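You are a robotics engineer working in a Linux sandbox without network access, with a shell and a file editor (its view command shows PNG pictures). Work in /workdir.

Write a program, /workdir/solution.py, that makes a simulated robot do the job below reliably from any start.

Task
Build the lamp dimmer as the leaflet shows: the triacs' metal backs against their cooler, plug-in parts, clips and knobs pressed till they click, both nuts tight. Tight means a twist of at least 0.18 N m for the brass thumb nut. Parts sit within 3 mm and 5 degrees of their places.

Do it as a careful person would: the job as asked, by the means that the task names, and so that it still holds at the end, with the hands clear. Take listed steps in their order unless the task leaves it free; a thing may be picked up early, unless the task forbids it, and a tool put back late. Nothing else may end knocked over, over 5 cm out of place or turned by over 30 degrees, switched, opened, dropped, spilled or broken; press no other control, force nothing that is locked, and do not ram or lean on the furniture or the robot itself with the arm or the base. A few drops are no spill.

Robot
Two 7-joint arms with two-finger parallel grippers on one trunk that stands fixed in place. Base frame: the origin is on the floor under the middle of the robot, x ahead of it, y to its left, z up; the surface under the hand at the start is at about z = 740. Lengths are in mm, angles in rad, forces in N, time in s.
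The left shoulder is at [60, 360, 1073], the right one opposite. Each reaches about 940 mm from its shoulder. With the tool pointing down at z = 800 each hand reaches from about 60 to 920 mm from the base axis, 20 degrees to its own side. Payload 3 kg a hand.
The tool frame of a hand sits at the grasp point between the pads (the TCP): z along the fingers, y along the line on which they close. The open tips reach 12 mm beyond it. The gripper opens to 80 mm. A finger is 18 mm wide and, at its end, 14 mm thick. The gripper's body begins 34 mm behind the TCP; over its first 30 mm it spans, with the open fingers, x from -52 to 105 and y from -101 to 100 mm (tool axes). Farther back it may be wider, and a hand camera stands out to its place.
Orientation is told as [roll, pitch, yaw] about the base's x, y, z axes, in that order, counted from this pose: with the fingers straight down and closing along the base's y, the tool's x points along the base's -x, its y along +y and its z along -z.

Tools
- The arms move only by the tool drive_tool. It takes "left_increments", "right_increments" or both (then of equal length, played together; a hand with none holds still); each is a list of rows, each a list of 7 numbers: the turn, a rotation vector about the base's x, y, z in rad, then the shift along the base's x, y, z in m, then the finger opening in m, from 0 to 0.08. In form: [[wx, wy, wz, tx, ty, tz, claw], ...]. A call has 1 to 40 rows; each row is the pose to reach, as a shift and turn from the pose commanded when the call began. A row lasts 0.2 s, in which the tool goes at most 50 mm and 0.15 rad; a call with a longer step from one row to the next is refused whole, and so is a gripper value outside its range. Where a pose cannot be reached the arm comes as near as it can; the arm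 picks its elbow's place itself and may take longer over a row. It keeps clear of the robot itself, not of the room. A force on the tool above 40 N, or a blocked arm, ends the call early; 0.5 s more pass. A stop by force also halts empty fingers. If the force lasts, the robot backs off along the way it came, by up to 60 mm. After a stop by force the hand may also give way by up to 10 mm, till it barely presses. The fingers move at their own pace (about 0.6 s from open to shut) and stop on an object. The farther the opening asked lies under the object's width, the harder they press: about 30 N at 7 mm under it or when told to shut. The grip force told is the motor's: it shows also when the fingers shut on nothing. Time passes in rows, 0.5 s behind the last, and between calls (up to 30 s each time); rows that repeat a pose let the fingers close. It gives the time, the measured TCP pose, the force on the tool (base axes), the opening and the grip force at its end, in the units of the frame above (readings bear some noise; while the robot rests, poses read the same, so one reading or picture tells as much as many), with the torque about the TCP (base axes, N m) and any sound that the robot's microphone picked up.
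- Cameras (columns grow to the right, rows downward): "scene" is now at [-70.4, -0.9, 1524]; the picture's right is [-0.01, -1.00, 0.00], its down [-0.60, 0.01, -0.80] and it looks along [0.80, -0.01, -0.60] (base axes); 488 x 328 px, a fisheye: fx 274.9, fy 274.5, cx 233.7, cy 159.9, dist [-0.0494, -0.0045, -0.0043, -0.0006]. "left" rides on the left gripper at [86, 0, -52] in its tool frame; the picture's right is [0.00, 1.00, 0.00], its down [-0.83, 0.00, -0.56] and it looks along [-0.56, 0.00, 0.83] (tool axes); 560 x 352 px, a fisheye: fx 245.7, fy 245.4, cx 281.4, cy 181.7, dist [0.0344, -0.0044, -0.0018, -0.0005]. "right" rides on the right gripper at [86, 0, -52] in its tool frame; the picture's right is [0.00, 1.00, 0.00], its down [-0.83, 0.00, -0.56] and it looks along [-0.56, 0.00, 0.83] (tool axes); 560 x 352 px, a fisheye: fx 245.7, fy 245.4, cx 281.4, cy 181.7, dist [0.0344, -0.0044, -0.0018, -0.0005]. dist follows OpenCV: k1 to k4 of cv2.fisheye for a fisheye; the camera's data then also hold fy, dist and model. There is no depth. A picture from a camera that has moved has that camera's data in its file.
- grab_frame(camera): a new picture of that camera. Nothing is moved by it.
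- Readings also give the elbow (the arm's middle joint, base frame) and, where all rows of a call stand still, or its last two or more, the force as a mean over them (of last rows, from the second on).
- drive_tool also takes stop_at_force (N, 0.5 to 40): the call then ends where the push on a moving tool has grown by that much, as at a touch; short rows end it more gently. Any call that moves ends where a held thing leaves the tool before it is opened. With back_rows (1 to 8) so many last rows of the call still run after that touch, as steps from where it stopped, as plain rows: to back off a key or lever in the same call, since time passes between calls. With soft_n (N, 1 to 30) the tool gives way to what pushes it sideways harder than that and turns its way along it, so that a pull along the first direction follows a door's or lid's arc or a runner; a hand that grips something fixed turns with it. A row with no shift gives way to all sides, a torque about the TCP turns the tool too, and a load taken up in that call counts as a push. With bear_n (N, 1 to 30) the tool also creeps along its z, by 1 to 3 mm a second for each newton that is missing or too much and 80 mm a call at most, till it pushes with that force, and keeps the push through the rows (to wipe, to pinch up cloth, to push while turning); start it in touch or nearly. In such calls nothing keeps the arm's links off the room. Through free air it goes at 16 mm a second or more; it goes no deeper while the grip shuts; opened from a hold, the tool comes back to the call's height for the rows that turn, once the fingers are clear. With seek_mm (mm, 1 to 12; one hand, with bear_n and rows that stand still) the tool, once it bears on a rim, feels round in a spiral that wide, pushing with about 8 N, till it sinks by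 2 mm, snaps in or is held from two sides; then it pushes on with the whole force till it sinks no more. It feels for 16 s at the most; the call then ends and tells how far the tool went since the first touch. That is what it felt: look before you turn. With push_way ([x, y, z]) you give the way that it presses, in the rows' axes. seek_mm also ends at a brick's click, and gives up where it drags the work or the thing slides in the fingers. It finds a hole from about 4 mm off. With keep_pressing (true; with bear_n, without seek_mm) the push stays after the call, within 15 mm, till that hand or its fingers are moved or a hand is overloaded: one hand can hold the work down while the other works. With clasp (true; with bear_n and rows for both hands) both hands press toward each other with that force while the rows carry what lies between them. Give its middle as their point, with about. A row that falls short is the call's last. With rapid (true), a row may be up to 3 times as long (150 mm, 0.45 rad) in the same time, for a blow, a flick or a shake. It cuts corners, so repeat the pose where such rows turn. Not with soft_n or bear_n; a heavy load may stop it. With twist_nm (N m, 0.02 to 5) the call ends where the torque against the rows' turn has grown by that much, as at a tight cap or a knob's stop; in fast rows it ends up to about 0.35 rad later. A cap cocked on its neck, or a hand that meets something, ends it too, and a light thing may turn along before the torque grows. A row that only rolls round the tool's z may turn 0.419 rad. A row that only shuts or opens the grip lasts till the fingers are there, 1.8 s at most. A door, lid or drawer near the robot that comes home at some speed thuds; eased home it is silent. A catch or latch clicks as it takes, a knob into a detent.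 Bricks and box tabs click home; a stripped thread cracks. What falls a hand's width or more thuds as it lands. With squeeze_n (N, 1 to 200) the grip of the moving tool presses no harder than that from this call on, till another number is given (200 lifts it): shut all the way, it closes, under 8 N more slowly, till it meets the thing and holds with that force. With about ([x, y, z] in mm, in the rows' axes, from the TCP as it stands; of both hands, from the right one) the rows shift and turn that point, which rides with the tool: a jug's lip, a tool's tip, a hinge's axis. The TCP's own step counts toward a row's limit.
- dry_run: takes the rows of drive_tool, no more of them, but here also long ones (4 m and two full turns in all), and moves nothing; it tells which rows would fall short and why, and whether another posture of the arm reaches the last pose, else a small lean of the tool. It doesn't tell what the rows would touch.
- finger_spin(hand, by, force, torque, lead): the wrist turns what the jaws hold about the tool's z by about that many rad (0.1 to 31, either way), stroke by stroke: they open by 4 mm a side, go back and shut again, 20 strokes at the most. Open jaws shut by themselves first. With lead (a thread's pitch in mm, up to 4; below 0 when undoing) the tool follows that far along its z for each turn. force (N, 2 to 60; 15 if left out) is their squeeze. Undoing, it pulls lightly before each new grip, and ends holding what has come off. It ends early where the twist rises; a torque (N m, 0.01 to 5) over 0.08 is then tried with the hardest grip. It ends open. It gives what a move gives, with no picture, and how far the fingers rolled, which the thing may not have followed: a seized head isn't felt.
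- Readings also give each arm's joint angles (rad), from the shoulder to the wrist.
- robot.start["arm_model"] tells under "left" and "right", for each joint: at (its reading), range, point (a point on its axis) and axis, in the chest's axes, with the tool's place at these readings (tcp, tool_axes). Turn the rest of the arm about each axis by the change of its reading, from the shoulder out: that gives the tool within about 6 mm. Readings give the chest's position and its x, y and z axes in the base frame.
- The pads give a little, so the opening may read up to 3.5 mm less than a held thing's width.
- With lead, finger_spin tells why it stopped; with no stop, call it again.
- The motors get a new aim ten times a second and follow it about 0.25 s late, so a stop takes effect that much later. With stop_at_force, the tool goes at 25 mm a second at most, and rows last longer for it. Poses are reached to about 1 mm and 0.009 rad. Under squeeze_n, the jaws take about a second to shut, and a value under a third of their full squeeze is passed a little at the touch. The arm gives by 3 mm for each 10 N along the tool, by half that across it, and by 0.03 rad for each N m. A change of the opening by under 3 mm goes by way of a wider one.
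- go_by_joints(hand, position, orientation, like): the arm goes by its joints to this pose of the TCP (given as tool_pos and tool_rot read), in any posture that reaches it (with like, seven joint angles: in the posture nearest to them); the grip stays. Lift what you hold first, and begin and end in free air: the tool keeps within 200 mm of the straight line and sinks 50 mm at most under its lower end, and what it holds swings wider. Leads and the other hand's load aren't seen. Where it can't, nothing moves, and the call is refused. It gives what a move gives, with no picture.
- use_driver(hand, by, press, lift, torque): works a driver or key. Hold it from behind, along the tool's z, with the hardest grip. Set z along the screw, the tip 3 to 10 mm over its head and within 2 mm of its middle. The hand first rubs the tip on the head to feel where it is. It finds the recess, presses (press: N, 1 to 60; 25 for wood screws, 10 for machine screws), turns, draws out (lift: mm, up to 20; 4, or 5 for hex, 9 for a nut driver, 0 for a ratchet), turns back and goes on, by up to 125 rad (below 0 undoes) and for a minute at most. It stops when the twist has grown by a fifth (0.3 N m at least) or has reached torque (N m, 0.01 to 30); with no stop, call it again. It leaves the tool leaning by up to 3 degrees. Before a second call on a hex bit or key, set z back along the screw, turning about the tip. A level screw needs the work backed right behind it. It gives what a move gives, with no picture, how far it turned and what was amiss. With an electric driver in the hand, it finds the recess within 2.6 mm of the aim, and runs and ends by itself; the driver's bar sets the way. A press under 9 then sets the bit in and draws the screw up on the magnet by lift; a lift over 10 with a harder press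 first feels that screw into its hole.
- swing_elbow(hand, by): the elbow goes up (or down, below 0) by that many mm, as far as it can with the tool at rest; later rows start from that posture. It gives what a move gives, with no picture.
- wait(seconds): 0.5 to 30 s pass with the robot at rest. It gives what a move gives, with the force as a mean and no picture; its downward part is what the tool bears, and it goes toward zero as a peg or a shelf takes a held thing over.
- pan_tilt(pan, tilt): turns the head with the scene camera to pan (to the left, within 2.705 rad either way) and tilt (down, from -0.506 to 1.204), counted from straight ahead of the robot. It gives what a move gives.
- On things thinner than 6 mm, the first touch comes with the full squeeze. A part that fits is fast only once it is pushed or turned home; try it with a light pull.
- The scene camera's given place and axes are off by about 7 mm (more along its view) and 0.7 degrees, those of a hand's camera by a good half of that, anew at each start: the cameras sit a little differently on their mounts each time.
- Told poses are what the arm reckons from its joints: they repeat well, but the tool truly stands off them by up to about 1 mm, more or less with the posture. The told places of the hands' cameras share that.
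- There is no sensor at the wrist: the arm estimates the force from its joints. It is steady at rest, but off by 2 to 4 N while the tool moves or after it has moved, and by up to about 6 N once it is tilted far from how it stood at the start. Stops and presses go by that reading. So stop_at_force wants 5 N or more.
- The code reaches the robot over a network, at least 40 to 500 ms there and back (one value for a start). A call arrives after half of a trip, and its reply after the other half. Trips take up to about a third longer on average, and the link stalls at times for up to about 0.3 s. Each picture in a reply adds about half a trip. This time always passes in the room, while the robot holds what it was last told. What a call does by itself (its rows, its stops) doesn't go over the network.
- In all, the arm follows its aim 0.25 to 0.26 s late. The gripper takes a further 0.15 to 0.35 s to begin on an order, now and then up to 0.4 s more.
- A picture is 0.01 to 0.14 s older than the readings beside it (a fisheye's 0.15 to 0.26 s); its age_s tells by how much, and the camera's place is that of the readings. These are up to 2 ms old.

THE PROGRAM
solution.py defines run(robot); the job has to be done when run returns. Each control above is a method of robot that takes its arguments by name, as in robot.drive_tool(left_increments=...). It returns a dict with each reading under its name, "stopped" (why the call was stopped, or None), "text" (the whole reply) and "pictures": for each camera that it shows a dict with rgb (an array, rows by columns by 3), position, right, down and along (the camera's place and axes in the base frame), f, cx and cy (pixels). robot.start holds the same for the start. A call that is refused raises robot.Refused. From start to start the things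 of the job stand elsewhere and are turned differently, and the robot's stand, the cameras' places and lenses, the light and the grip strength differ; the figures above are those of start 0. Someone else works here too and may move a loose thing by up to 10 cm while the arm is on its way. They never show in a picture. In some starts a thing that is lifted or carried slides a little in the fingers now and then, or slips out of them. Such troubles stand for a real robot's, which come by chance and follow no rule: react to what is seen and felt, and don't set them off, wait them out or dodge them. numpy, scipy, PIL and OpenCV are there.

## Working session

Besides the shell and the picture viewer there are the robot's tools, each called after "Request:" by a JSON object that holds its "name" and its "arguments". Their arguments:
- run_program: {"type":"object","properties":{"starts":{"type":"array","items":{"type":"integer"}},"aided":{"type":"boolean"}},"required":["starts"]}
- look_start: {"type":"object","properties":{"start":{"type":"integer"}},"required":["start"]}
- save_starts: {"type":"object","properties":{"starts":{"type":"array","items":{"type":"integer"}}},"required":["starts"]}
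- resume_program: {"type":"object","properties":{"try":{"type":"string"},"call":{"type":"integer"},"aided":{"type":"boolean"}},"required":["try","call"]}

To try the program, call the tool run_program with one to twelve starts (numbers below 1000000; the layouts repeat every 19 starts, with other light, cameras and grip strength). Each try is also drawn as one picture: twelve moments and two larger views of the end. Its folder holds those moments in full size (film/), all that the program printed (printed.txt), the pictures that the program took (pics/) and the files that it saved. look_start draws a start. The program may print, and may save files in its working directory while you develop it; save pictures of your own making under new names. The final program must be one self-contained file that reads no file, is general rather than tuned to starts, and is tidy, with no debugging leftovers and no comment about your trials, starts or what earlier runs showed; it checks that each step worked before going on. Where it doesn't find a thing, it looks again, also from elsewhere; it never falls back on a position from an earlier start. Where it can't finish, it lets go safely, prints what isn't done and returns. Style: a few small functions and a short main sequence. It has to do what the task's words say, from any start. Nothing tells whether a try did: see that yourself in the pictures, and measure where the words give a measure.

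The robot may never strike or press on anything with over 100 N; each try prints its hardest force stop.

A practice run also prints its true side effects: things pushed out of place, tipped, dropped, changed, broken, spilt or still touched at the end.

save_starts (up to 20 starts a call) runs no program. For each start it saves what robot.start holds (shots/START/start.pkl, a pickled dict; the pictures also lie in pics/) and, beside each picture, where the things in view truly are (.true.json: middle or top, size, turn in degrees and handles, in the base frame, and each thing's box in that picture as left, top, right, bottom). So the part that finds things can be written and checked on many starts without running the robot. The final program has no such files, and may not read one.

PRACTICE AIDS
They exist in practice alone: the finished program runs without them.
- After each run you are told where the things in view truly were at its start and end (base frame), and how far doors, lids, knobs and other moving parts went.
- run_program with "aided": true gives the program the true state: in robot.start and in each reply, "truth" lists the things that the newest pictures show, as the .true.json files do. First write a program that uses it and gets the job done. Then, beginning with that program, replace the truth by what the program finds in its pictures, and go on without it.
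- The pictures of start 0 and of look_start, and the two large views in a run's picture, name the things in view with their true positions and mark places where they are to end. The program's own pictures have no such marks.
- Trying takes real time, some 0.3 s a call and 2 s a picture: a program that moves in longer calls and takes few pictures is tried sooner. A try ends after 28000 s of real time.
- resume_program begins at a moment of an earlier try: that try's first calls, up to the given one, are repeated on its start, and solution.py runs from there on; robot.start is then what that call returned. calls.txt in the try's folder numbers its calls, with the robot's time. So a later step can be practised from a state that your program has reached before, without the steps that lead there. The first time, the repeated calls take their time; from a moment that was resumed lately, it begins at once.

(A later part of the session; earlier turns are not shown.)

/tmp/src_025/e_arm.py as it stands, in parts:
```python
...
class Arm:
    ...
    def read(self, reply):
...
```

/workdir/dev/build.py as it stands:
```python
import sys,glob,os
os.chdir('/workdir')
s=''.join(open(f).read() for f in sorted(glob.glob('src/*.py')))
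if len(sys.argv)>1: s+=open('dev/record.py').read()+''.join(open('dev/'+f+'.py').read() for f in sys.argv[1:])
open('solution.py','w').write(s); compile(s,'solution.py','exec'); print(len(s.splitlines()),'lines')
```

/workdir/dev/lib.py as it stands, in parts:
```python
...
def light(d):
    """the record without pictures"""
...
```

```bash
cd /workdir; export OMP_NUM_THREADS=1; cat > /tmp/t8.py <<'E'
exec(open('/workdir/dev/lib.py').read())
for d in ('runs/024_start74','runs/025_start72','runs/025_start63'):
    start,calls=light(d)
    print(d,[(k+1,r['heard'],[x for x in kw if 'incr' not in x]) for k,(n,kw,r) in enumerate(calls) if not isinstance(r,str) and r.get('heard')])
print([t for t in calls[-8][2].get('truth',[]) if 'nut' in t['name'] or 'knob' in t['name']][:3])
for k,(n,kw,r) in enumerate(calls):
    if n=='finger_spin': print(k,kw,r['fingers rolled'],r['text'].split('head pan')[1].splitlines()[1:])
E
python3 /tmp/t8.py; grep -n -B9 -A6 "pop" runs/025_start63/log.txt | cut -c1-200; awk '/^\[[0-9]+\] CHOKE/{n++} n==1' runs/024_start74/log.txt | cut -c1-170 | tail -16; awk '/^\[[0-9]+\] FUSE/{n=1} /^\[[0-9]+\] CAPA/{n=0} n==1' runs/025_start72/log.txt | cut -c1-170 | tail -12
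```

```text
runs/024_start74 [(113, 'snap', ['stop_at_force']), (165, 'snap', ['stop_at_force']), (258, 'snap', ['stop_at_force']), (301, 'snap', ['stop_at_force']), (369, 'snap', []), (436, 'snap', ['stop_at_force']), (497, 'snap', ['stop_at_force']), (564, 'snap', ['stop_at_force']), (649, 'snap', ['stop_at_force']), (865, 'snap', ['stop_at_force']), (943, 'snap', ['stop_at_force'])]
runs/025_start72 [(109, 'snap', ['bear_n', 'seek_mm', 'push_way']), (148, 'snap', ['stop_at_force']), (226, 'snap', ['stop_at_force']), (267, 'snap', ['stop_at_force']), (336, 'snap', ['bear_n', 'seek_mm', 'push_way']), (398, 'snap', ['stop_at_force']), (496, 'snap', []), (563, 'snap', ['stop_at_force']), (624, 'snap', ['stop_at_force']), (843, 'snap', ['stop_at_force']), (882, 'snap', ['stop_at_force'])]
runs/025_start63 [(114, 'snap', ['bear_n', 'seek_mm', 'push_way']), (155, 'snap', ['stop_at_force']), (251, 'snap', ['stop_at_force']), (290, 'snap, pop', ['stop_at_force']), (300, 'snap', ['stop_at_force']), (463, 'snap', ['stop_at_force']), (545, 'snap', ['stop_at_force']), (628, 'snap', ['stop_at_force']), (690, 'snap', ['stop_at_force']), (745, 'snap', ['stop_at_force']), (942, 'snap', ['stop_at_force']), (980, 'snap', ['stop_at_force'])]
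[{'name': 'brass thumb nut', 'centre': [704.0, -20.0, 834.0], 'size': [26.0, 26.0, 15.0], 'yaw': 75.0, 'tilt': 0, 'foot_top_z': [827.0, 842.0]}, {'name': 'brass thumb nut', 'centre': [704.0, 150.0, 834.0], 'size': [26.0, 26.0, 15.0], 'yaw': -83.0, 'tilt': 0, 'foot_top_z': [827.0, 842.0]}, {'name': 'dimmer knob', 'centre': [662.0, 105.0, 838.0], 'size': [23.0, 23.0, 17.0], 'yaw': 170.0, 'tilt': 0, 'foot_top_z': [830.0, 847.0]}]
825 {'hand': 'right', 'by': 12.0, 'force': 25, 'torque': 0.32, 'lead': 1} 12.008 ['fingers rolled: 12.008', 'strokes: 5']
830 {'hand': 'right', 'by': 12.0, 'force': 25, 'torque': 0.32, 'lead': 1} 12.008 ['fingers rolled: 12.008', 'strokes: 5']
835 {'hand': 'right', 'by': 12.0, 'force': 25, 'torque': 0.32, 'lead': 1} 12.008 ['fingers rolled: 12.008', 'strokes: 5']
840 {'hand': 'right', 'by': 12.0, 'force': 25, 'torque': 0.32, 'lead': 1} 2.059 ['fingers rolled: 2.059', 'strokes: 5', 'stopped: the twist at the wrist rose to the torque asked for']
886 {'hand': 'left', 'by': 12.0, 'force': 25, 'torque': 0.32, 'lead': 1} 12.008 ['fingers rolled: 12.008', 'strokes: 5']
891 {'hand': 'left', 'by': 12.0, 'force': 25, 'torque': 0.32, 'lead': 1} 12.008 ['fingers rolled: 12.008', 'strokes: 6']
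896 {'hand': 'left', 'by': 12.0, 'force': 25, 'torque': 0.32, 'lead': 1} 12.008 ['fingers rolled: 12.008', 'strokes: 5']
901 {'hand': 'left', 'by': 11.03846423851055, 'force': 25, 'torque': 0.32, 'lead': 1} 1.937 ['fingers rolled: 1.937', 'strokes: 3', 'stopped: the twist at the wrist rose to the torque asked for']
77-[256] CLIP [ t=404 ]
78-[262]    41 study clip 2.5/0.55 [643] true [0.1, 0.7, -0.0] tilt 0/5
79-[262]   plan 2.6+2.7 left w5/14 tilt 5 [-0.  0. 30.] place tilt 0 [-0.  0. 30.]
80-[266]    42 grasp clip 3.1/0.61 moved 0.9 mm 2.6 deg true [0.6, 0.1, 0.0] tilt 0/2
81-[268]    43 grasp clip 3.0/0.59 moved 0.7 mm 2.2 deg true [0.2, -0.3, 0.1] tilt 0/2
82-[273]   grasp w 5.1 of 5 F [ 1. -1. -0.] g 26
83-[277]    44 in_hand clip 1.0/0.52 moved 0.6 mm 2.0 deg true [-0.1, -0.4, -0.2] tilt 4/2
84-[282]    45 in_hand clip 0.8/0.53 moved 1.8 mm 0.5 deg true [0.6, -0.8, 0.1] tilt 2/0
85-[286]    46 in_hand clip 0.8/0.55 moved 0.4 mm 0.2 deg true [0.8, 0.1, 0.3] tilt 2/0
86:[290]     HEARD snap, pop
87:[290]     push 7 N went 18.1 of 20.3 off [ 0.  -0.4  0.2] F [1. 1. 6.] w 5.1  snap, pop
88-[291]     push 15 N went 0.0 of 4.2 off [ 0.2 -0.4  0.2] F [-0.  2. 12.] w 5.1  
89-[295]    47 put_in clip 1.9/0.56 moved 0.2 mm 0.9 deg true [0.7, 0.1, 0.2] tilt 0/1
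90-[295]   misfit [ 0.2 -0.5  0.3] 1.0 0.33767366844665503
91-[295]   -- press_home
92-[300]     push 15 N went 11.3 of 16.0  F [-2.  4. 10.] w 0.0  snap
93-[301]   -- press_home
[342]     refused right x g g dq 0.01
[344]    58 in_hand choke 2.4/0.42 moved 5.7 mm 2.7 deg true [-0.2, -4.7, 4.3] tilt 8/3
[350]    59 in_hand choke 2.0/0.35 moved 2.7 mm 5.2 deg true [1.2, -2.4, 4.5] tilt 8/5
[350]    60 in_hand choke 2.1/0.37 moved 2.9 mm 7.3 deg true [0.7, -1.9, 3.8] tilt 8/7
[355]    61 in_hand choke 2.3/0.38 moved 0.9 mm 3.5 deg true [0.5, -2.0, 3.7] tilt 3/3
[360]    62 in_hand choke 2.2/0.39 moved 0.5 mm 2.8 deg true [1.3, -1.0, 3.7] tilt 2/3
[364]     push 7 N went 11.7 of 15.5 off [0.6 1.  1.8] F [-1.  0.  6.] w 24.3  
[365]     push 15 N went 2.7 of 5.8 off [ 0.7  1.5 -1. ] F [-3. -3. 12.] w 24.3  
[366]     push 28 N went 0.3 of 7.0 off [ 1.2  2.4 -1.3] F [-11.  -8.  24.] w 24.3  
[368]    63 in_hand choke 2.3/0.43 moved 1.4 mm 2.0 deg true [0.9, 0.4, 2.1] tilt 1/1
[368]   misfit [1.  0.  0.4] 1.1 0.4270130318102474
[372]    64 put_in choke 2.2/0.52 moved 0.6 mm 4.1 deg true [1.0, 1.6, 0.5] tilt 1/3
[372]   misfit [ 0.2 -0.1  1. ] 3.4 0.9639324246174965
[372]   -- press_home
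[380]     push 15 N went 9.8 of 16.0  F [-2. -1. 10.] w 0.0  
[381]     push 24 N went 0.4 of 12.0  F [-9. -6. 30.] w 0.0  
[489]     push 7 N went 6.4 of 15.3 off [ 0.6 -0.1  7. ] F [ 1. -1.  2.] w 23.5 stop 
[490]     push 15 N went 0.3 of 11.0 off [0.4 1.  6.7] F [0. 1. 3.] w 23.5 stop 
[491]     bear {'bear_n': 12, 'seek_mm': 3, 'push_way': [0, 0, -1], 'rest': 4} off [-1.4  0.3  0.6] [1. 1. 3.] ['stopped in row 5 (right hand): it sank and bears again, o
[492]     push 12 N went 0.3 of 2.6 off [-0.9  1.   0.3] F [-1. -0.  7.] w 23.3  
[493]     push 28 N went 0.2 of 8.3 off [-0.8  1.1  0.2] F [-4. -5. 22.] w 23.5  
[495]    84 in_hand fuse 2.0/0.46 moved 1.8 mm 6.2 deg true [-0.7, -1.4, -0.1] tilt 8/8
[495]   misfit [0.7 1.3 1.4] 8.2 1.3075629111615399
[499]    85 put_in fuse 2.5/0.53 moved 1.6 mm 1.0 deg true [-0.4, -0.3, -0.3] tilt 0/7
[499]   misfit [1.7 0.2 1.5] 7.2 1.4524123317127078
[499]   -- press_home
[506]     push 15 N went 11.3 of 16.0  F [-4. -0. 10.] w 0.0  
[507]     push 24 N went 0.1 of 12.0  F [-9.  2. 29.] w 0.0  
```

```bash
cd /workdir && export OMP_NUM_THREADS=1 OPENBLAS_NUM_THREADS=1 && diff -r src /tmp/src_025 && echo same; python3 dev/build.py && wc solution.py && awk 'length>120' solution.py | wc -l && python3 -m pyflakes solution.py; grep -n -i -E "open\(|pickle|truth|hook|debug|imwrite|np\.save|np\.load|trial|earlier" solution.py; ls runs | tail -20
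```

```text
same
2032 lines
  2032  13773 105785 solution.py
0
474:        def misses(trial):
477:                for (view, camera, thing, _), (point, target, normal, _) in zip(sights(trial), found)])
498:        trial = Thing(thing.shape, moved(step))
499:        return [(view, view.T, trial, others + view.hands) for view in views]
834:        trials = (poses[:, None] @ centre @ moves @ inv(centre)).reshape(-1, 4, 4)
835:        scores = (fitness(shape, patches, trials, 10 * (k > 1))[0] + prior(trials)).reshape(-1, count)
836:        poses, score = trials[np.arange(len(poses)) * count + scores.argmax(1)], scores.max(1)
1672:    """Lets go of something that may be hooked on a finger, opening as wide as there is room for."""
023_start49
023_start50
023_start52
023_start56
024_start60
024_start61
024_start62
024_start65
024_start67
024_start68
024_start74
024_start75
025_start57
025_start59
025_start63
025_start64
025_start72
025_start73
025_start77
025_start89
python3.13: No module named pyflakes
```

```bash
cd /workdir && cat src/h_steps.py
```

```text
# ---------------------------------------------------------------- finding a part

def survey(cell, views, ruled_out=()):
    """Finds the loose parts anew, the large ones first."""
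    cell.loose = []
    levels = (28, 38, 50, 66, 84) if cell.built else ()
    for large in True, False:
        wanted = [kind for kind in missing(cell) if (kind.shape.radius > 40) == large]
        if wanted:
            cell.loose += spot(wanted, views, cell.things(), cell.ground, levels, ruled_out)


def study(cell, part):
    """Looks at a part from several sides till its pose is certain; returns the views, or None if it is not there."""
    arm = cell.arms[int(apply(inv(cell.kit), part.middle[None])[0, 0] > 0)]
    cell.park(cell.other(arm))
    views, target = [], apply(part.T, part.shape.skin[0][::12])
    while len(views) < 5:
        cell.travel(arm, *cell.viewpoint(arm, target, 110 + part.shape.radius / 2, views))
        views.append(cell.look(arm))
        if len(views) > 1:
            best, *rivals = discover(part, views, cell.things(part), cell.ground.prior(part.shape))
            rivals = [rival for rival in rivals if rival.score > best.score - 120]
            if best.is_there and best.edge_fit > .42 and not rivals or not best.is_there and len(views) > 2:
                break
            if best.is_there:
                points, colours, _ = part.shape.skin
                telling = np.isin(colours, (COLOUR['pin'], COLOUR['metal']))
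                target = np.vstack([apply(each.T, points[telling | ~telling.any()][::6]) for each in [best] + rivals])
                part.T = best.T
    if best.is_there:
        part.T = best.T
        return views


def find(cell, kind, afresh):
    """A loose part of a kind, close views of it and its seat. The bench is searched again where a part is missing."""
    seats, ruled_out = np.array(cell.open_seats(kind)), []
    for shifted in None, 25, -25, 50:
        if shifted:
            survey(cell, [view for arm in cell.arms for view in sweep(cell, arm, shifted)], ruled_out)
        known = [part for part in cell.loose if part.kind is kind]
        known.sort(key=lambda part: apart(part.T, seats)[0].min())
        for part in known if shifted or len(known) == len(seats) and not afresh else []:
            views = study(cell, part)
            if views:
                return part, views, seats[apart(part.T, seats)[0].argmin()]
            cell.loose.remove(part)
            ruled_out.append(part)
            if not shifted:
                break
    raise Trouble(f'no {kind.name} is to be seen')


# ---------------------------------------------------------------- taking and leaving a part

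def grasp(cell, part, grip, views=()):
    """From a pose behind the grip, closes in on the part under the camera's eye and takes hold."""
    arm = grip.arm
    cell.failed_grips.append(part.T @ grip.G)
    for back in 25, 0:
        views = [*views, cell.look(arm)]
        seen = track(part, views[-1:], cell.things(part))
        if not (seen.is_there or seen.edge_fit > .45) or norm(seen.middle - part.middle) > 5:
            raise Trouble(f'the {part.kind.name} is not where it was')
        part.T = measure(part, views, cell.things(part), 1, 1.5)[0]
        goal, unloaded = part.T @ grip.G @ shift(z=-back), arm.force
        touched = arm.move(goal, stop_at_force=10, rest=1)['stopped']
        if touched and apart(arm.T, goal)[0] > 2:
            raise Trouble(f'the hand met something on its way to the {part.kind.name}')
    if not touched:
        arm.steer(goal)
    if touched or (unloaded - arm.force) @ goal[:3, 2] > 5:
        arm.move(arm.T @ shift(z=-.8), rest=1)
    arm.move(opening=0, squeeze_n=30)
    if not -4 < arm.width - grip.width < 2.5:
        raise Trouble(f'the fingers did not close on the {part.kind.name} as planned')
    cell.failed_grips.pop()
    arm.held, arm.grip, arm.pinch = part, inv(arm.T) @ part.T, grip.G[:3, 1]
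    arm.grip[1, 3] = inv(grip.G)[1, 3]


def pick(cell, part, grip, views):
    arm = grip.arm
    cell.park(cell.other(arm))
    arm.move(opening=grip.opening)
    cell.travel(arm, grip.tool @ shift(z=-60))
    grasp(cell, part, grip, [view for view in views if view.arm is arm])
    carry(arm, shift(z=25) @ arm.aim, shift(z=75) @ arm.aim, pace=15)


def carry(arm, *poses, **options):
    if arm.move(*poses, **options)['stopped']:
        raise Trouble(f'the {arm.held.kind.name} was not carried on: {arm.reply["stopped"]}')


def in_hand(cell, arm, views):
    """Measures how the part sits in the fingers; a small one is taken to lie square between the pads."""
    part, things = arm.held, cell.things(arm.held)
    seen = track(part, views, things, (1, .6, 1), (1.5, 2.5, 1.5), arm.T)
    if seen.fit < .62:
        twisted = track(part, views, things, 1.5, 6.)
        seen = twisted if twisted.fit > seen.fit + .1 else seen
    if seen.fit < .36:
        raise Trouble(f'the {part.kind.name} does not sit in the fingers as it did')
    lean = np.cross(seen.T[:3, :3] @ arm.pinch, arm.T[:3, 1])
    if part.shape.radius < 40 and norm(lean) < (.1 if part.shape is CHOKE else .3):
        seen.T = shift(*seen.middle) @ nudge([0, 0, 0, *lean]) @ shift(*-seen.middle) @ seen.T
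        seen.T = measure(seen, views, things, (1, .6, 1), (.1, 1.2, .1), arm.T)[0]
    part.T, arm.grip = seen.T, inv(arm.T) @ seen.T


def release(arm, opening, back=60):
    """Lets go and draws the hand back."""
    arm.held = None
    arm.move(opening=opening)
    arm.move(arm.aim @ shift(z=-20), arm.aim @ shift(z=-back), pace=20)


def shake_off(cell, arm):
    """Lets go of something that may be hooked on a finger, opening as wide as there is room for."""
    things, width = cell.fixed + cell.built + cell.other(arm).body(), round(arm.width)
    for back in 12, 48:
        roomy = [more for more in (22, 16, 10) if gaps(hand(min(width + more, 80)), arm.aim[None], things)[0] > .5]
        arm.held = None
        arm.move(opening=width + max(roomy, default=6))
        arm.move(arm.aim @ shift(z=-back), pace=15)


def hand_over(cell, part, first, second, places):
    """Passes the part to the other hand; returns that hand's grip."""
    giver, taker = first.arm, second.arm
    T, q_first, q_second = meeting(cell, part, first, second) or (None,) * 3
    if T is None:
        raise Trouble('the hands cannot meet')
    taker.move(opening=second.width + 8)
    cell.travel(giver, T @ first.G, q_first)
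    waiting = T @ second.G @ shift(z=-65)
    cell.travel(taker, waiting, taker.solve(waiting[None], q_second)[0][0])
    in_hand(cell, giver, [cell.look(giver), cell.look(taker)])
    near = [place.changed(cost=place.cost + apart(place.G, second.G)[1] / 10) for place in places
            if place.arm is taker and place.width == second.width and apart(place.G, second.G)[1] < 35]
    choices = pairings([first.changed(G=inv(giver.grip))], near)
    second = choices[0][2] if choices else second
    way = part.T @ second.G @ np.array([shift(z=-back) for back in (0, 70)])
    if not choices or taker.room(taker.solve(way, taker.q)[0], cell.things(part)).min() < 3:
        raise Trouble(f'the {part.kind.name} cannot be handed over as it sits')
    taker.move(part.T @ second.G @ shift(z=-50), rest=1)
    grasp(cell, part, second)
    release(giver, first.width + 8, 70)
    cell.park(giver)
    return second


def push(arm, depth, force):
    """Pushes straight down by up to a depth, or till a force is reached; tells whether something clicked."""
    reply = arm.move(shift(z=-depth) @ arm.aim, stop_at_force=force, pace=3, rest=2)
    return 'snap' in reply.get('heard', '')


def put_down(cell, arm, shunned=()):
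    """Leaves the held part at a free place."""
    tool = free_place(cell, arm, shunned)
    cell.travel(arm, shift(z=50) @ tool)
    if not arm.move(shift(z=5) @ tool, stop_at_force=7)['stopped']:
        push(arm, 33, 6)
    release(arm, arm.width + 8)


def hover(cell, arm, tool, opening):
    """Brings the hand, with the fingers at an opening, to well over a pose."""
    cell.park(cell.other(arm))
    arm.move(opening=opening, squeeze_n=30)
    cell.travel(arm, shift(z=50) @ tool)


def reach_for(cell, arm, tool):
    """Brings the shut fingertips to just over a pose."""
    hover(cell, arm, tool, 0)
    arm.move(shift(z=12) @ tool, stop_at_force=10)


def shove(cell, part, arm, tool, step):
    """Pushes a part along the ground with the side of the shut fingertips."""
    way, far = unit(step[:3, 3]), norm(step[:3, 3])
    reach_for(cell, arm, tool)
    if not arm.move(tool, stop_at_force=8, pace=4, rest=1)['stopped']:
        arm.move(shift(*way * (far + 3)) @ tool, stop_at_force=9, pace=2.5)
    gone = max(norm((arm.T - tool)[:2, 3]) - 4, 0)
    arm.move(shift(*-2 * way) @ arm.aim, shift(*-2 * way[:2], 50) @ arm.aim, pace=15)
    part.T = shift(*way * gone) @ part.T
    if gone < far - 3:
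        cell.blocked_pushes.append((part.middle, way))


def set_aside(cell, part, views=None, shunned=()):
    """Lifts a part to a free place."""
    cell.moved_kinds.append(part.kind)
    views = views or study(cell, part)
    for grip in pick_options(cell, part, least_gap=-.9)[:1] if views else []:
        pick(cell, part, grip, views)
        put_down(cell, grip.arm, shunned)


def remedies(cell, part, views):
    """The ways to free a part in a tight spot, with their costs: to lift it, to push it or to move a neighbour."""
    found = [(grip.cost, set_aside, part, views) for grip in pick_options(cell, part, least_gap=-.9)[:1]]
    if found and found[0][0] < 6:
        return found
    for arm, tool, step in itertools.islice(ways_out(cell, part), 0 if part.kind.large else 12):
        blocked = sum(norm(place - part.middle) < 8 and way @ unit(step[:3, 3]) > .8
                      for place, way in cell.blocked_pushes)
        cost = 3 + 8 * blocked + norm(step[:3, 3]) / 60 + pick_cost(cell, part, step @ part.T)
        found.append((cost, shove, part, arm, tool, step))
    neighbours = cell.loose if pick_cost(cell, part, part.T, *cell.loose) < 20 else []
    near = [(gaps(part.shape, part.T[None], [other], 130)[0], other) for other in neighbours if other is not part]
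    for gap, other in sorted(near, key=lambda pair: pair[0] - 60 * pair[1].kind.large)[:3]:
        if gap < 130 and pick_cost(cell, other, other.T) < 20:
            cost = 3 + gap / 60 + 1.5 * cell.moved_kinds.count(other.kind) + pick_cost(cell, part, part.T, other)
            found.append((cost, set_aside, other, None, [part]))
    return found


def make_room(cell, part, views):
    """Tries one of the best remedies for a part that cannot be taken as it lies."""
    choices = sorted(remedies(cell, part, views), key=lambda choice: choice[0] + 2 * RANDOM.random())
    for _, remedy, *details in choices[:1]:
        remedy(cell, *details)


# ---------------------------------------------------------------- seating a part

def registered(cell, arm):
    """A new view whose camera pose is corrected on the board, or on the kit while the board is not in."""
    view, mark = cell.look(arm), (cell.built + cell.fixed)[0]
    others = cell.things(mark) + view.hands
    step, _ = adjust(lambda step: [(view, view.T @ nudge(step), mark, others)], [1] * 3 + [.005] * 3, (5, 3, 2, 2))
    view.T = view.T @ nudge(step)
    return view


def bring(cell, arm, seat):
    """Carries the part to just over its seat; returns the arms whose cameras can watch it there."""
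    part, watcher, entry = arm.held, cell.other(arm), arm.held.kind.entry
    cell.travel(arm, shift(z=entry + 35) @ seat @ inv(arm.grip))
    in_hand(cell, arm, [cell.look(arm)])
    if gaps(hand(round(arm.width)), (seat @ inv(arm.grip))[None], cell.things(part))[0] < -1.5:
        raise Trouble(f'the {part.kind.name} has slid too far in the fingers')
    carry(arm, shift(z=entry + 8) @ seat @ inv(arm.grip), stop_at_force=10)
    points = part.shape.skin[0][::4]
    x, _, z = apply(arm.grip, points).T
    way = [Thing(thing.shape, shift(z=up) @ thing.T)
           for thing in arm.body() + [part] for up in (-entry - 8, -entry / 2, 45 - entry)]
    watcher.move(opening=80)
    try:
        cell.travel(watcher, *cell.viewpoint(watcher, apply(part.T, points[(np.abs(x) > 9) | (z > 12)][::2]),
                                             110 + part.shape.radius / 2, along=arm.T[:3, 1], avoid=way))
        return cell.arms
    except Trouble:
        cell.park(watcher)
        return [arm]


def line_up(cell, arm, eyes, goal):
    """Brings the held part exactly to a pose, watched by the cameras of some arms."""
    for _ in range(3):
        in_hand(cell, arm, [registered(cell, each) for each in eyes])
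        mm, degrees = apart(arm.held.T, goal)
        arm.steer(goal @ inv(arm.grip))
        if mm < 1.2 and degrees < 2:
            break


def insert(cell, arm, eyes, seat):
    """Lowers the held part into its seat, feeling for the way in where it catches; tells whether it clicked."""
    part, kind = arm.held, arm.held.kind
    enough = kind.entry - (3 if kind.clicks else 1.5) if kind.fastened else 2.5

    def left():
        return part.T[2, 3] - seat[2, 3]

    for _ in range(3):
        line_up(cell, arm, eyes, shift(z=kind.entry + 5) @ seat)
        clicked = push(arm, left() + 2, 7) | (kind.clicks and push(arm, left() + 4, 15))
        caught = not clicked and left() > enough
        if caught:
            clicked = 'snap' in arm.move(bear_n=12, seek_mm=3, push_way=[0, 0, -1], rest=4).get('heard', '')
            clicked |= push(arm, left() + 2, 12 if kind.clicks else 7)
        if kind.clicks and not clicked and -3 < left() < enough:
            clicked = push(arm, left() + 8, 28)
        if not clicked and (caught or kind.clicks):
            in_hand(cell, arm, [registered(cell, each) for each in eyes])
        if clicked or height_in_seat(part, seat) < (4.5 if kind.clicks else enough):
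            return clicked
        carry(arm, shift(z=kind.entry + 5 - left()) @ arm.aim, pace=8)
    raise Trouble(f'the {kind.name} does not go in')


def height_in_seat(part, seat):
    """How far a part that has found its seat still stands over it; infinite if it lies beside it or askew."""
    off = part.middle - apply(seat, part.shape.middle[None])[0]
    askew = apart(part.T @ part.kind.same, seat)[1].min() > (15 if part.kind.folds > 2 else 10)
    return np.inf if askew or norm(off[:2]) > 3 or not -4 < off[2] < part.kind.entry + 2 else off[2]


def press_home(cell, part, seat):
    """Presses firmly on the part with the shut fingertips; they have to end at the height of a part that is home."""
    for arm, tool in touches(cell, part, fingertips(top_of(Part(part.kind, seat))))[:1]:
        reach_for(cell, arm, tool)
        if not push(arm, 16, 15):
            push(arm, 12, 24)
        left, part.presses = arm.T[2, 3] - tool[2, 3], part.presses + 1
        arm.move(shift(z=50) @ arm.aim)
        if abs(left) < 3:
            return
    raise Trouble(f'the {part.kind.name} cannot be pressed home')


def tighten(cell, arm, part, seat):
    """Runs the nut down its stud till the twist stops it; the tool is set upright over the stud for each run.

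    The fingers may slip on a tight nut at the higher torque, so past the thread's end the lower one is asked."""
    cell.park(cell.other(arm))
    left = 2 * np.pi * (part.T[2, 3] - seat[2, 3] + 2)
    arm.held, height = None, arm.T[2, 3] - seat[2, 3] if arm.held else 17
    for _ in range(9):
        place = seat[:2, 3] + np.clip((arm.T - seat)[:2, 3], -.7, .7)
        arm.steer(pose([*place, seat[2, 3] + height], upright(arm.T)[:3, :3]), squeeze_n=200)
        reply = arm.read(cell.robot.finger_spin(hand=arm.side, by=float(np.clip(left, 4, 12)), force=25,
                                                torque=.32 if left > 0 else .23, lead=1))
        arm.aim, height, left = arm.T, 17, left - float(reply['fingers rolled'])
        arm.move(opening=38)
        if left < 18 and any(word in (reply['stopped'] or '') for word in ('twist', 'too hard')):
            return
    raise Trouble('the nut does not get tight')


def put_in(cell, part, views, seat):
    """Takes a part, turns it upright if need be and puts it into its seat; tells whether it is fast there."""
    cell.rummaged |= gaps(part.shape, part.T[None], cell.built)[0] < 3
    places = seat_options(cell, part, seat)
    first, grip = plan(cell, part, places) or (None, None)
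    if not first:
        make_room(cell, part, views)
        raise Trouble(f'the {part.kind.name} had no room to be taken')
    pick(cell, part, first, views)
    if grip.arm is not first.arm:
        grip = hand_over(cell, part, first, grip, places)
    arm, eyes = grip.arm, bring(cell, grip.arm, grip.seat)
    fast, part.presses = insert(cell, arm, eyes, grip.seat), 0
    if part.shape is NUT:
        tighten(cell, arm, part, seat)
        part.T, eyes, fast = seat, [arm], True
    release(arm, max(grip.opening, arm.opening))
    seen = track(part, [registered(cell, each) for each in eyes], cell.things(part))
    part.T = seen.T
    if not seen.is_there or np.isinf(height_in_seat(part, seat)):
        raise Trouble(f'the {part.kind.name} did not stay in its seat')
    return fast


def fasten(cell, part, seat):
    """Gets a part home that stands loose in its seat."""
    if part.kind.clicks:
        return press_home(cell, part, seat)
    for grip in seat_options(cell, part, seat)[:1]:
        hover(cell, grip.arm, grip.tool, 38)
        tighten(cell, grip.arm, part, seat)
        return release(grip.arm, 38)
    raise Trouble('the nut is out of reach')


def square_up(cell, part, seat):
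    """Turns a seated part straight by closing the fingers on it as it ought to sit."""
    for grip in seat_options(cell, part, seat)[:1]:
        hover(cell, grip.arm, grip.tool, grip.opening)
        if not grip.arm.move(grip.tool, stop_at_force=8, pace=10)['stopped']:
            grip.arm.steer(grip.tool)
            grip.arm.move(opening=0, squeeze_n=30)
        release(grip.arm, grip.opening)


def seat_part(cell, part, views, seat):
    """Sees to it that a part is fast in its seat. One that may be in it is lifted only after pressing has failed."""
    deep = part.kind.clicks and norm(part.mark - Part(part.kind, seat).mark) < 4.5
    standing = part.presses < (2 if deep else height_in_seat(part, seat) < (99 if part.kind.fastened else 2.5))
    fast = not standing and put_in(cell, part, views, seat)
    low = height_in_seat(part, seat) < 2.8
    if part.kind.fastened and not (fast and low):
        fasten(cell, part, seat)
    elif not low:
        raise Trouble(f'the {part.kind.name} is not all the way down')
    if part.shape is CLIP and apart(upright(part.T) @ part.kind.same, seat)[1].min() > 3.5:
        square_up(cell, part, seat)
    part.T, part.presses = part.T if part.shape is BOARD else seat, 0
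    cell.loose.remove(part)
    cell.built.append(part)


# ---------------------------------------------------------------- the job

def clear_hand(cell, arm):
    """Gets a hand empty and out of the way."""
    arm.move()
    if arm.held and (arm.width < 2 or arm.squeeze < 5):
        cell.loose = [part for part in cell.loose if part is not arm.held]
        arm.held = None
    if arm.held and not cell.other(arm).held:
        carry(arm, shift(z=max(cell.kit[2, 3] + 100 - lowest(arm.held, arm.held.T), 0)) @ arm.aim, pace=15)
        put_down(cell, arm)
    elif arm.held or arm.squeeze > 5 and arm.width > 2:
        shake_off(cell, arm)
    elif arm.room(arm.q[None], cell.obstacles(arm))[0] < 20 and not cell.is_parked(arm):
        release(arm, arm.opening if arm.width > 2 else 0)
    cell.park(arm)


def clear_hands(cell):
    """Clears both hands, an empty one first; if that is hemmed in, it tries again after the other."""
    first, second = sorted(cell.arms, key=lambda arm: arm.held is not None)
    try:
        clear_hand(cell, first)
    except cell.mishaps:
        clear_hand(cell, second)
        second = first
    clear_hand(cell, second)


def build_in(cell, kind):
    """Seats one part of a kind, starting again after each mishap."""
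    for attempt in range(ATTEMPTS):
        try:
            if attempt:
                clear_hands(cell)
            return seat_part(cell, *find(cell, kind, afresh=attempt % 4 == 3))
        except cell.mishaps as trouble:
            print(f'Starting again with the {kind.name}: {trouble}')
    raise Trouble(f'a {kind.name} could not be built in')


def check_clicked_parts(cell):
    """Presses the clicked parts on top once more, after a pop or after a part was taken from among them."""
    if cell.rummaged or any(arm.heard_pop for arm in cell.arms):
        for part in [part for part in cell.built if part.kind.clicks and touches(cell, part, fingertips(top_of(part)))]:
            try:
                press_home(cell, part, part.T)
            except cell.mishaps:
                cell.built.remove(part)
                cell.loose.append(part)
    cell.rummaged = cell.arms[0].heard_pop = cell.arms[1].heard_pop = False


def missing(cell):
    """The kinds of the parts that are not yet built in, in the leaflet's order."""
    return [kind for kind in KINDS.values() for _ in cell.open_seats(kind)]


def leave(cell):
    """Ends with empty hands; what cannot be carried to a free place is set down where it is."""
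    try:
        clear_hands(cell)
    except cell.mishaps:
        for arm in cell.arms:
            if arm.held:
                arm.move(shift(z=-300) @ arm.aim, stop_at_force=6)
                release(arm, arm.width + 8)


def run(robot):
    cell = Cell(robot)
    try:
        survey(cell, get_bearings(cell))
        for _ in range(3 * len(missing(cell))):
            if missing(cell):
                build_in(cell, missing(cell)[0])
                check_clicked_parts(cell)
    except cell.mishaps as trouble:
        print(f'Giving up, as {trouble}.')
    leave(cell)
    if missing(cell):
        print('Not built in:', ', '.join(kind.name for kind in missing(cell)))
```

```bash
cd /workdir && export OMP_NUM_THREADS=1 OPENBLAS_NUM_THREADS=1 && cat > dev/names.py <<'E'
import ast,builtins,symtable,re,sys,importlib.util
src=open('/workdir/solution.py').read()
spec=importlib.util.spec_from_file_location('s','/workdir/solution.py');m=importlib.util.module_from_spec(spec);spec.loader.exec_module(m)
def walk(t):
    for s in t.get_symbols():
        if s.is_global() and s.is_referenced() and not hasattr(m,s.get_name()) and not hasattr(builtins,s.get_name()):
            print('undefined',s.get_name(),'in',t.get_name())
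    for c in t.get_children(): walk(c)
walk(symtable.symtable(src,'s','exec'))
tree=ast.parse(src)
for n in ast.walk(tree):
    if isinstance(n,(ast.FunctionDef,ast.ClassDef)) and len(re.findall(r'\b'+n.name+r'\b',src))<2: print('unused',n.name)
for n in tree.body:
    if isinstance(n,ast.Assign):
        for t in n.targets:
            for x in ast.walk(t):
                if isinstance(x,ast.Name) and len(re.findall(r'\b'+x.id+r'\b',src))<2: print('unused',x.id)
print('ok')
E
python3 dev/names.py; head -40 solution.py; cp solution.py /tmp/final_026.py
```

```text
undefined k in top
undefined name in top
undefined s in top
undefined solid in top
undefined t in top
undefined x in top
undefined y in top
undefined z in top
undefined d in top
undefined colour in top
undefined kind in top
undefined axes in top
undefined yaw in top
undefined pitch in top
undefined down in top
undefined far in top
undefined hold in top
undefined axis in top
undefined a in top
ok
"""Builds the lamp dimmer of the leaflet with two arms.

Every part is known as a few coloured convex solids. Parts are found by their colours and measured by
their edges in the pictures of the hand cameras. Grips are chosen for clearance and reach, and a part
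that lies on its side is passed from hand to hand. Lengths are in mm, poses are 4 x 4 matrices.
"""
import copy
import functools
import itertools
import warnings

import cv2
import numpy as np
from scipy.spatial import ConvexHull, cKDTree
from scipy.spatial.transform import Rotation

RANDOM = np.random.default_rng(0)
ATTEMPTS = 20


class Trouble(Exception):
    """A step did not work out."""


# ---------------------------------------------------------------- poses

def pose(place=(0, 0, 0), axes=np.eye(3)):
    T = np.eye(4)
    T[:3, :3], T[:3, 3] = axes, place
    return T


def shift(x=0, y=0, z=0):
    return pose((x, y, z))


def turn(axis, degrees):
    return pose(axes=Rotation.from_euler(axis, degrees, degrees=True).as_matrix())
```

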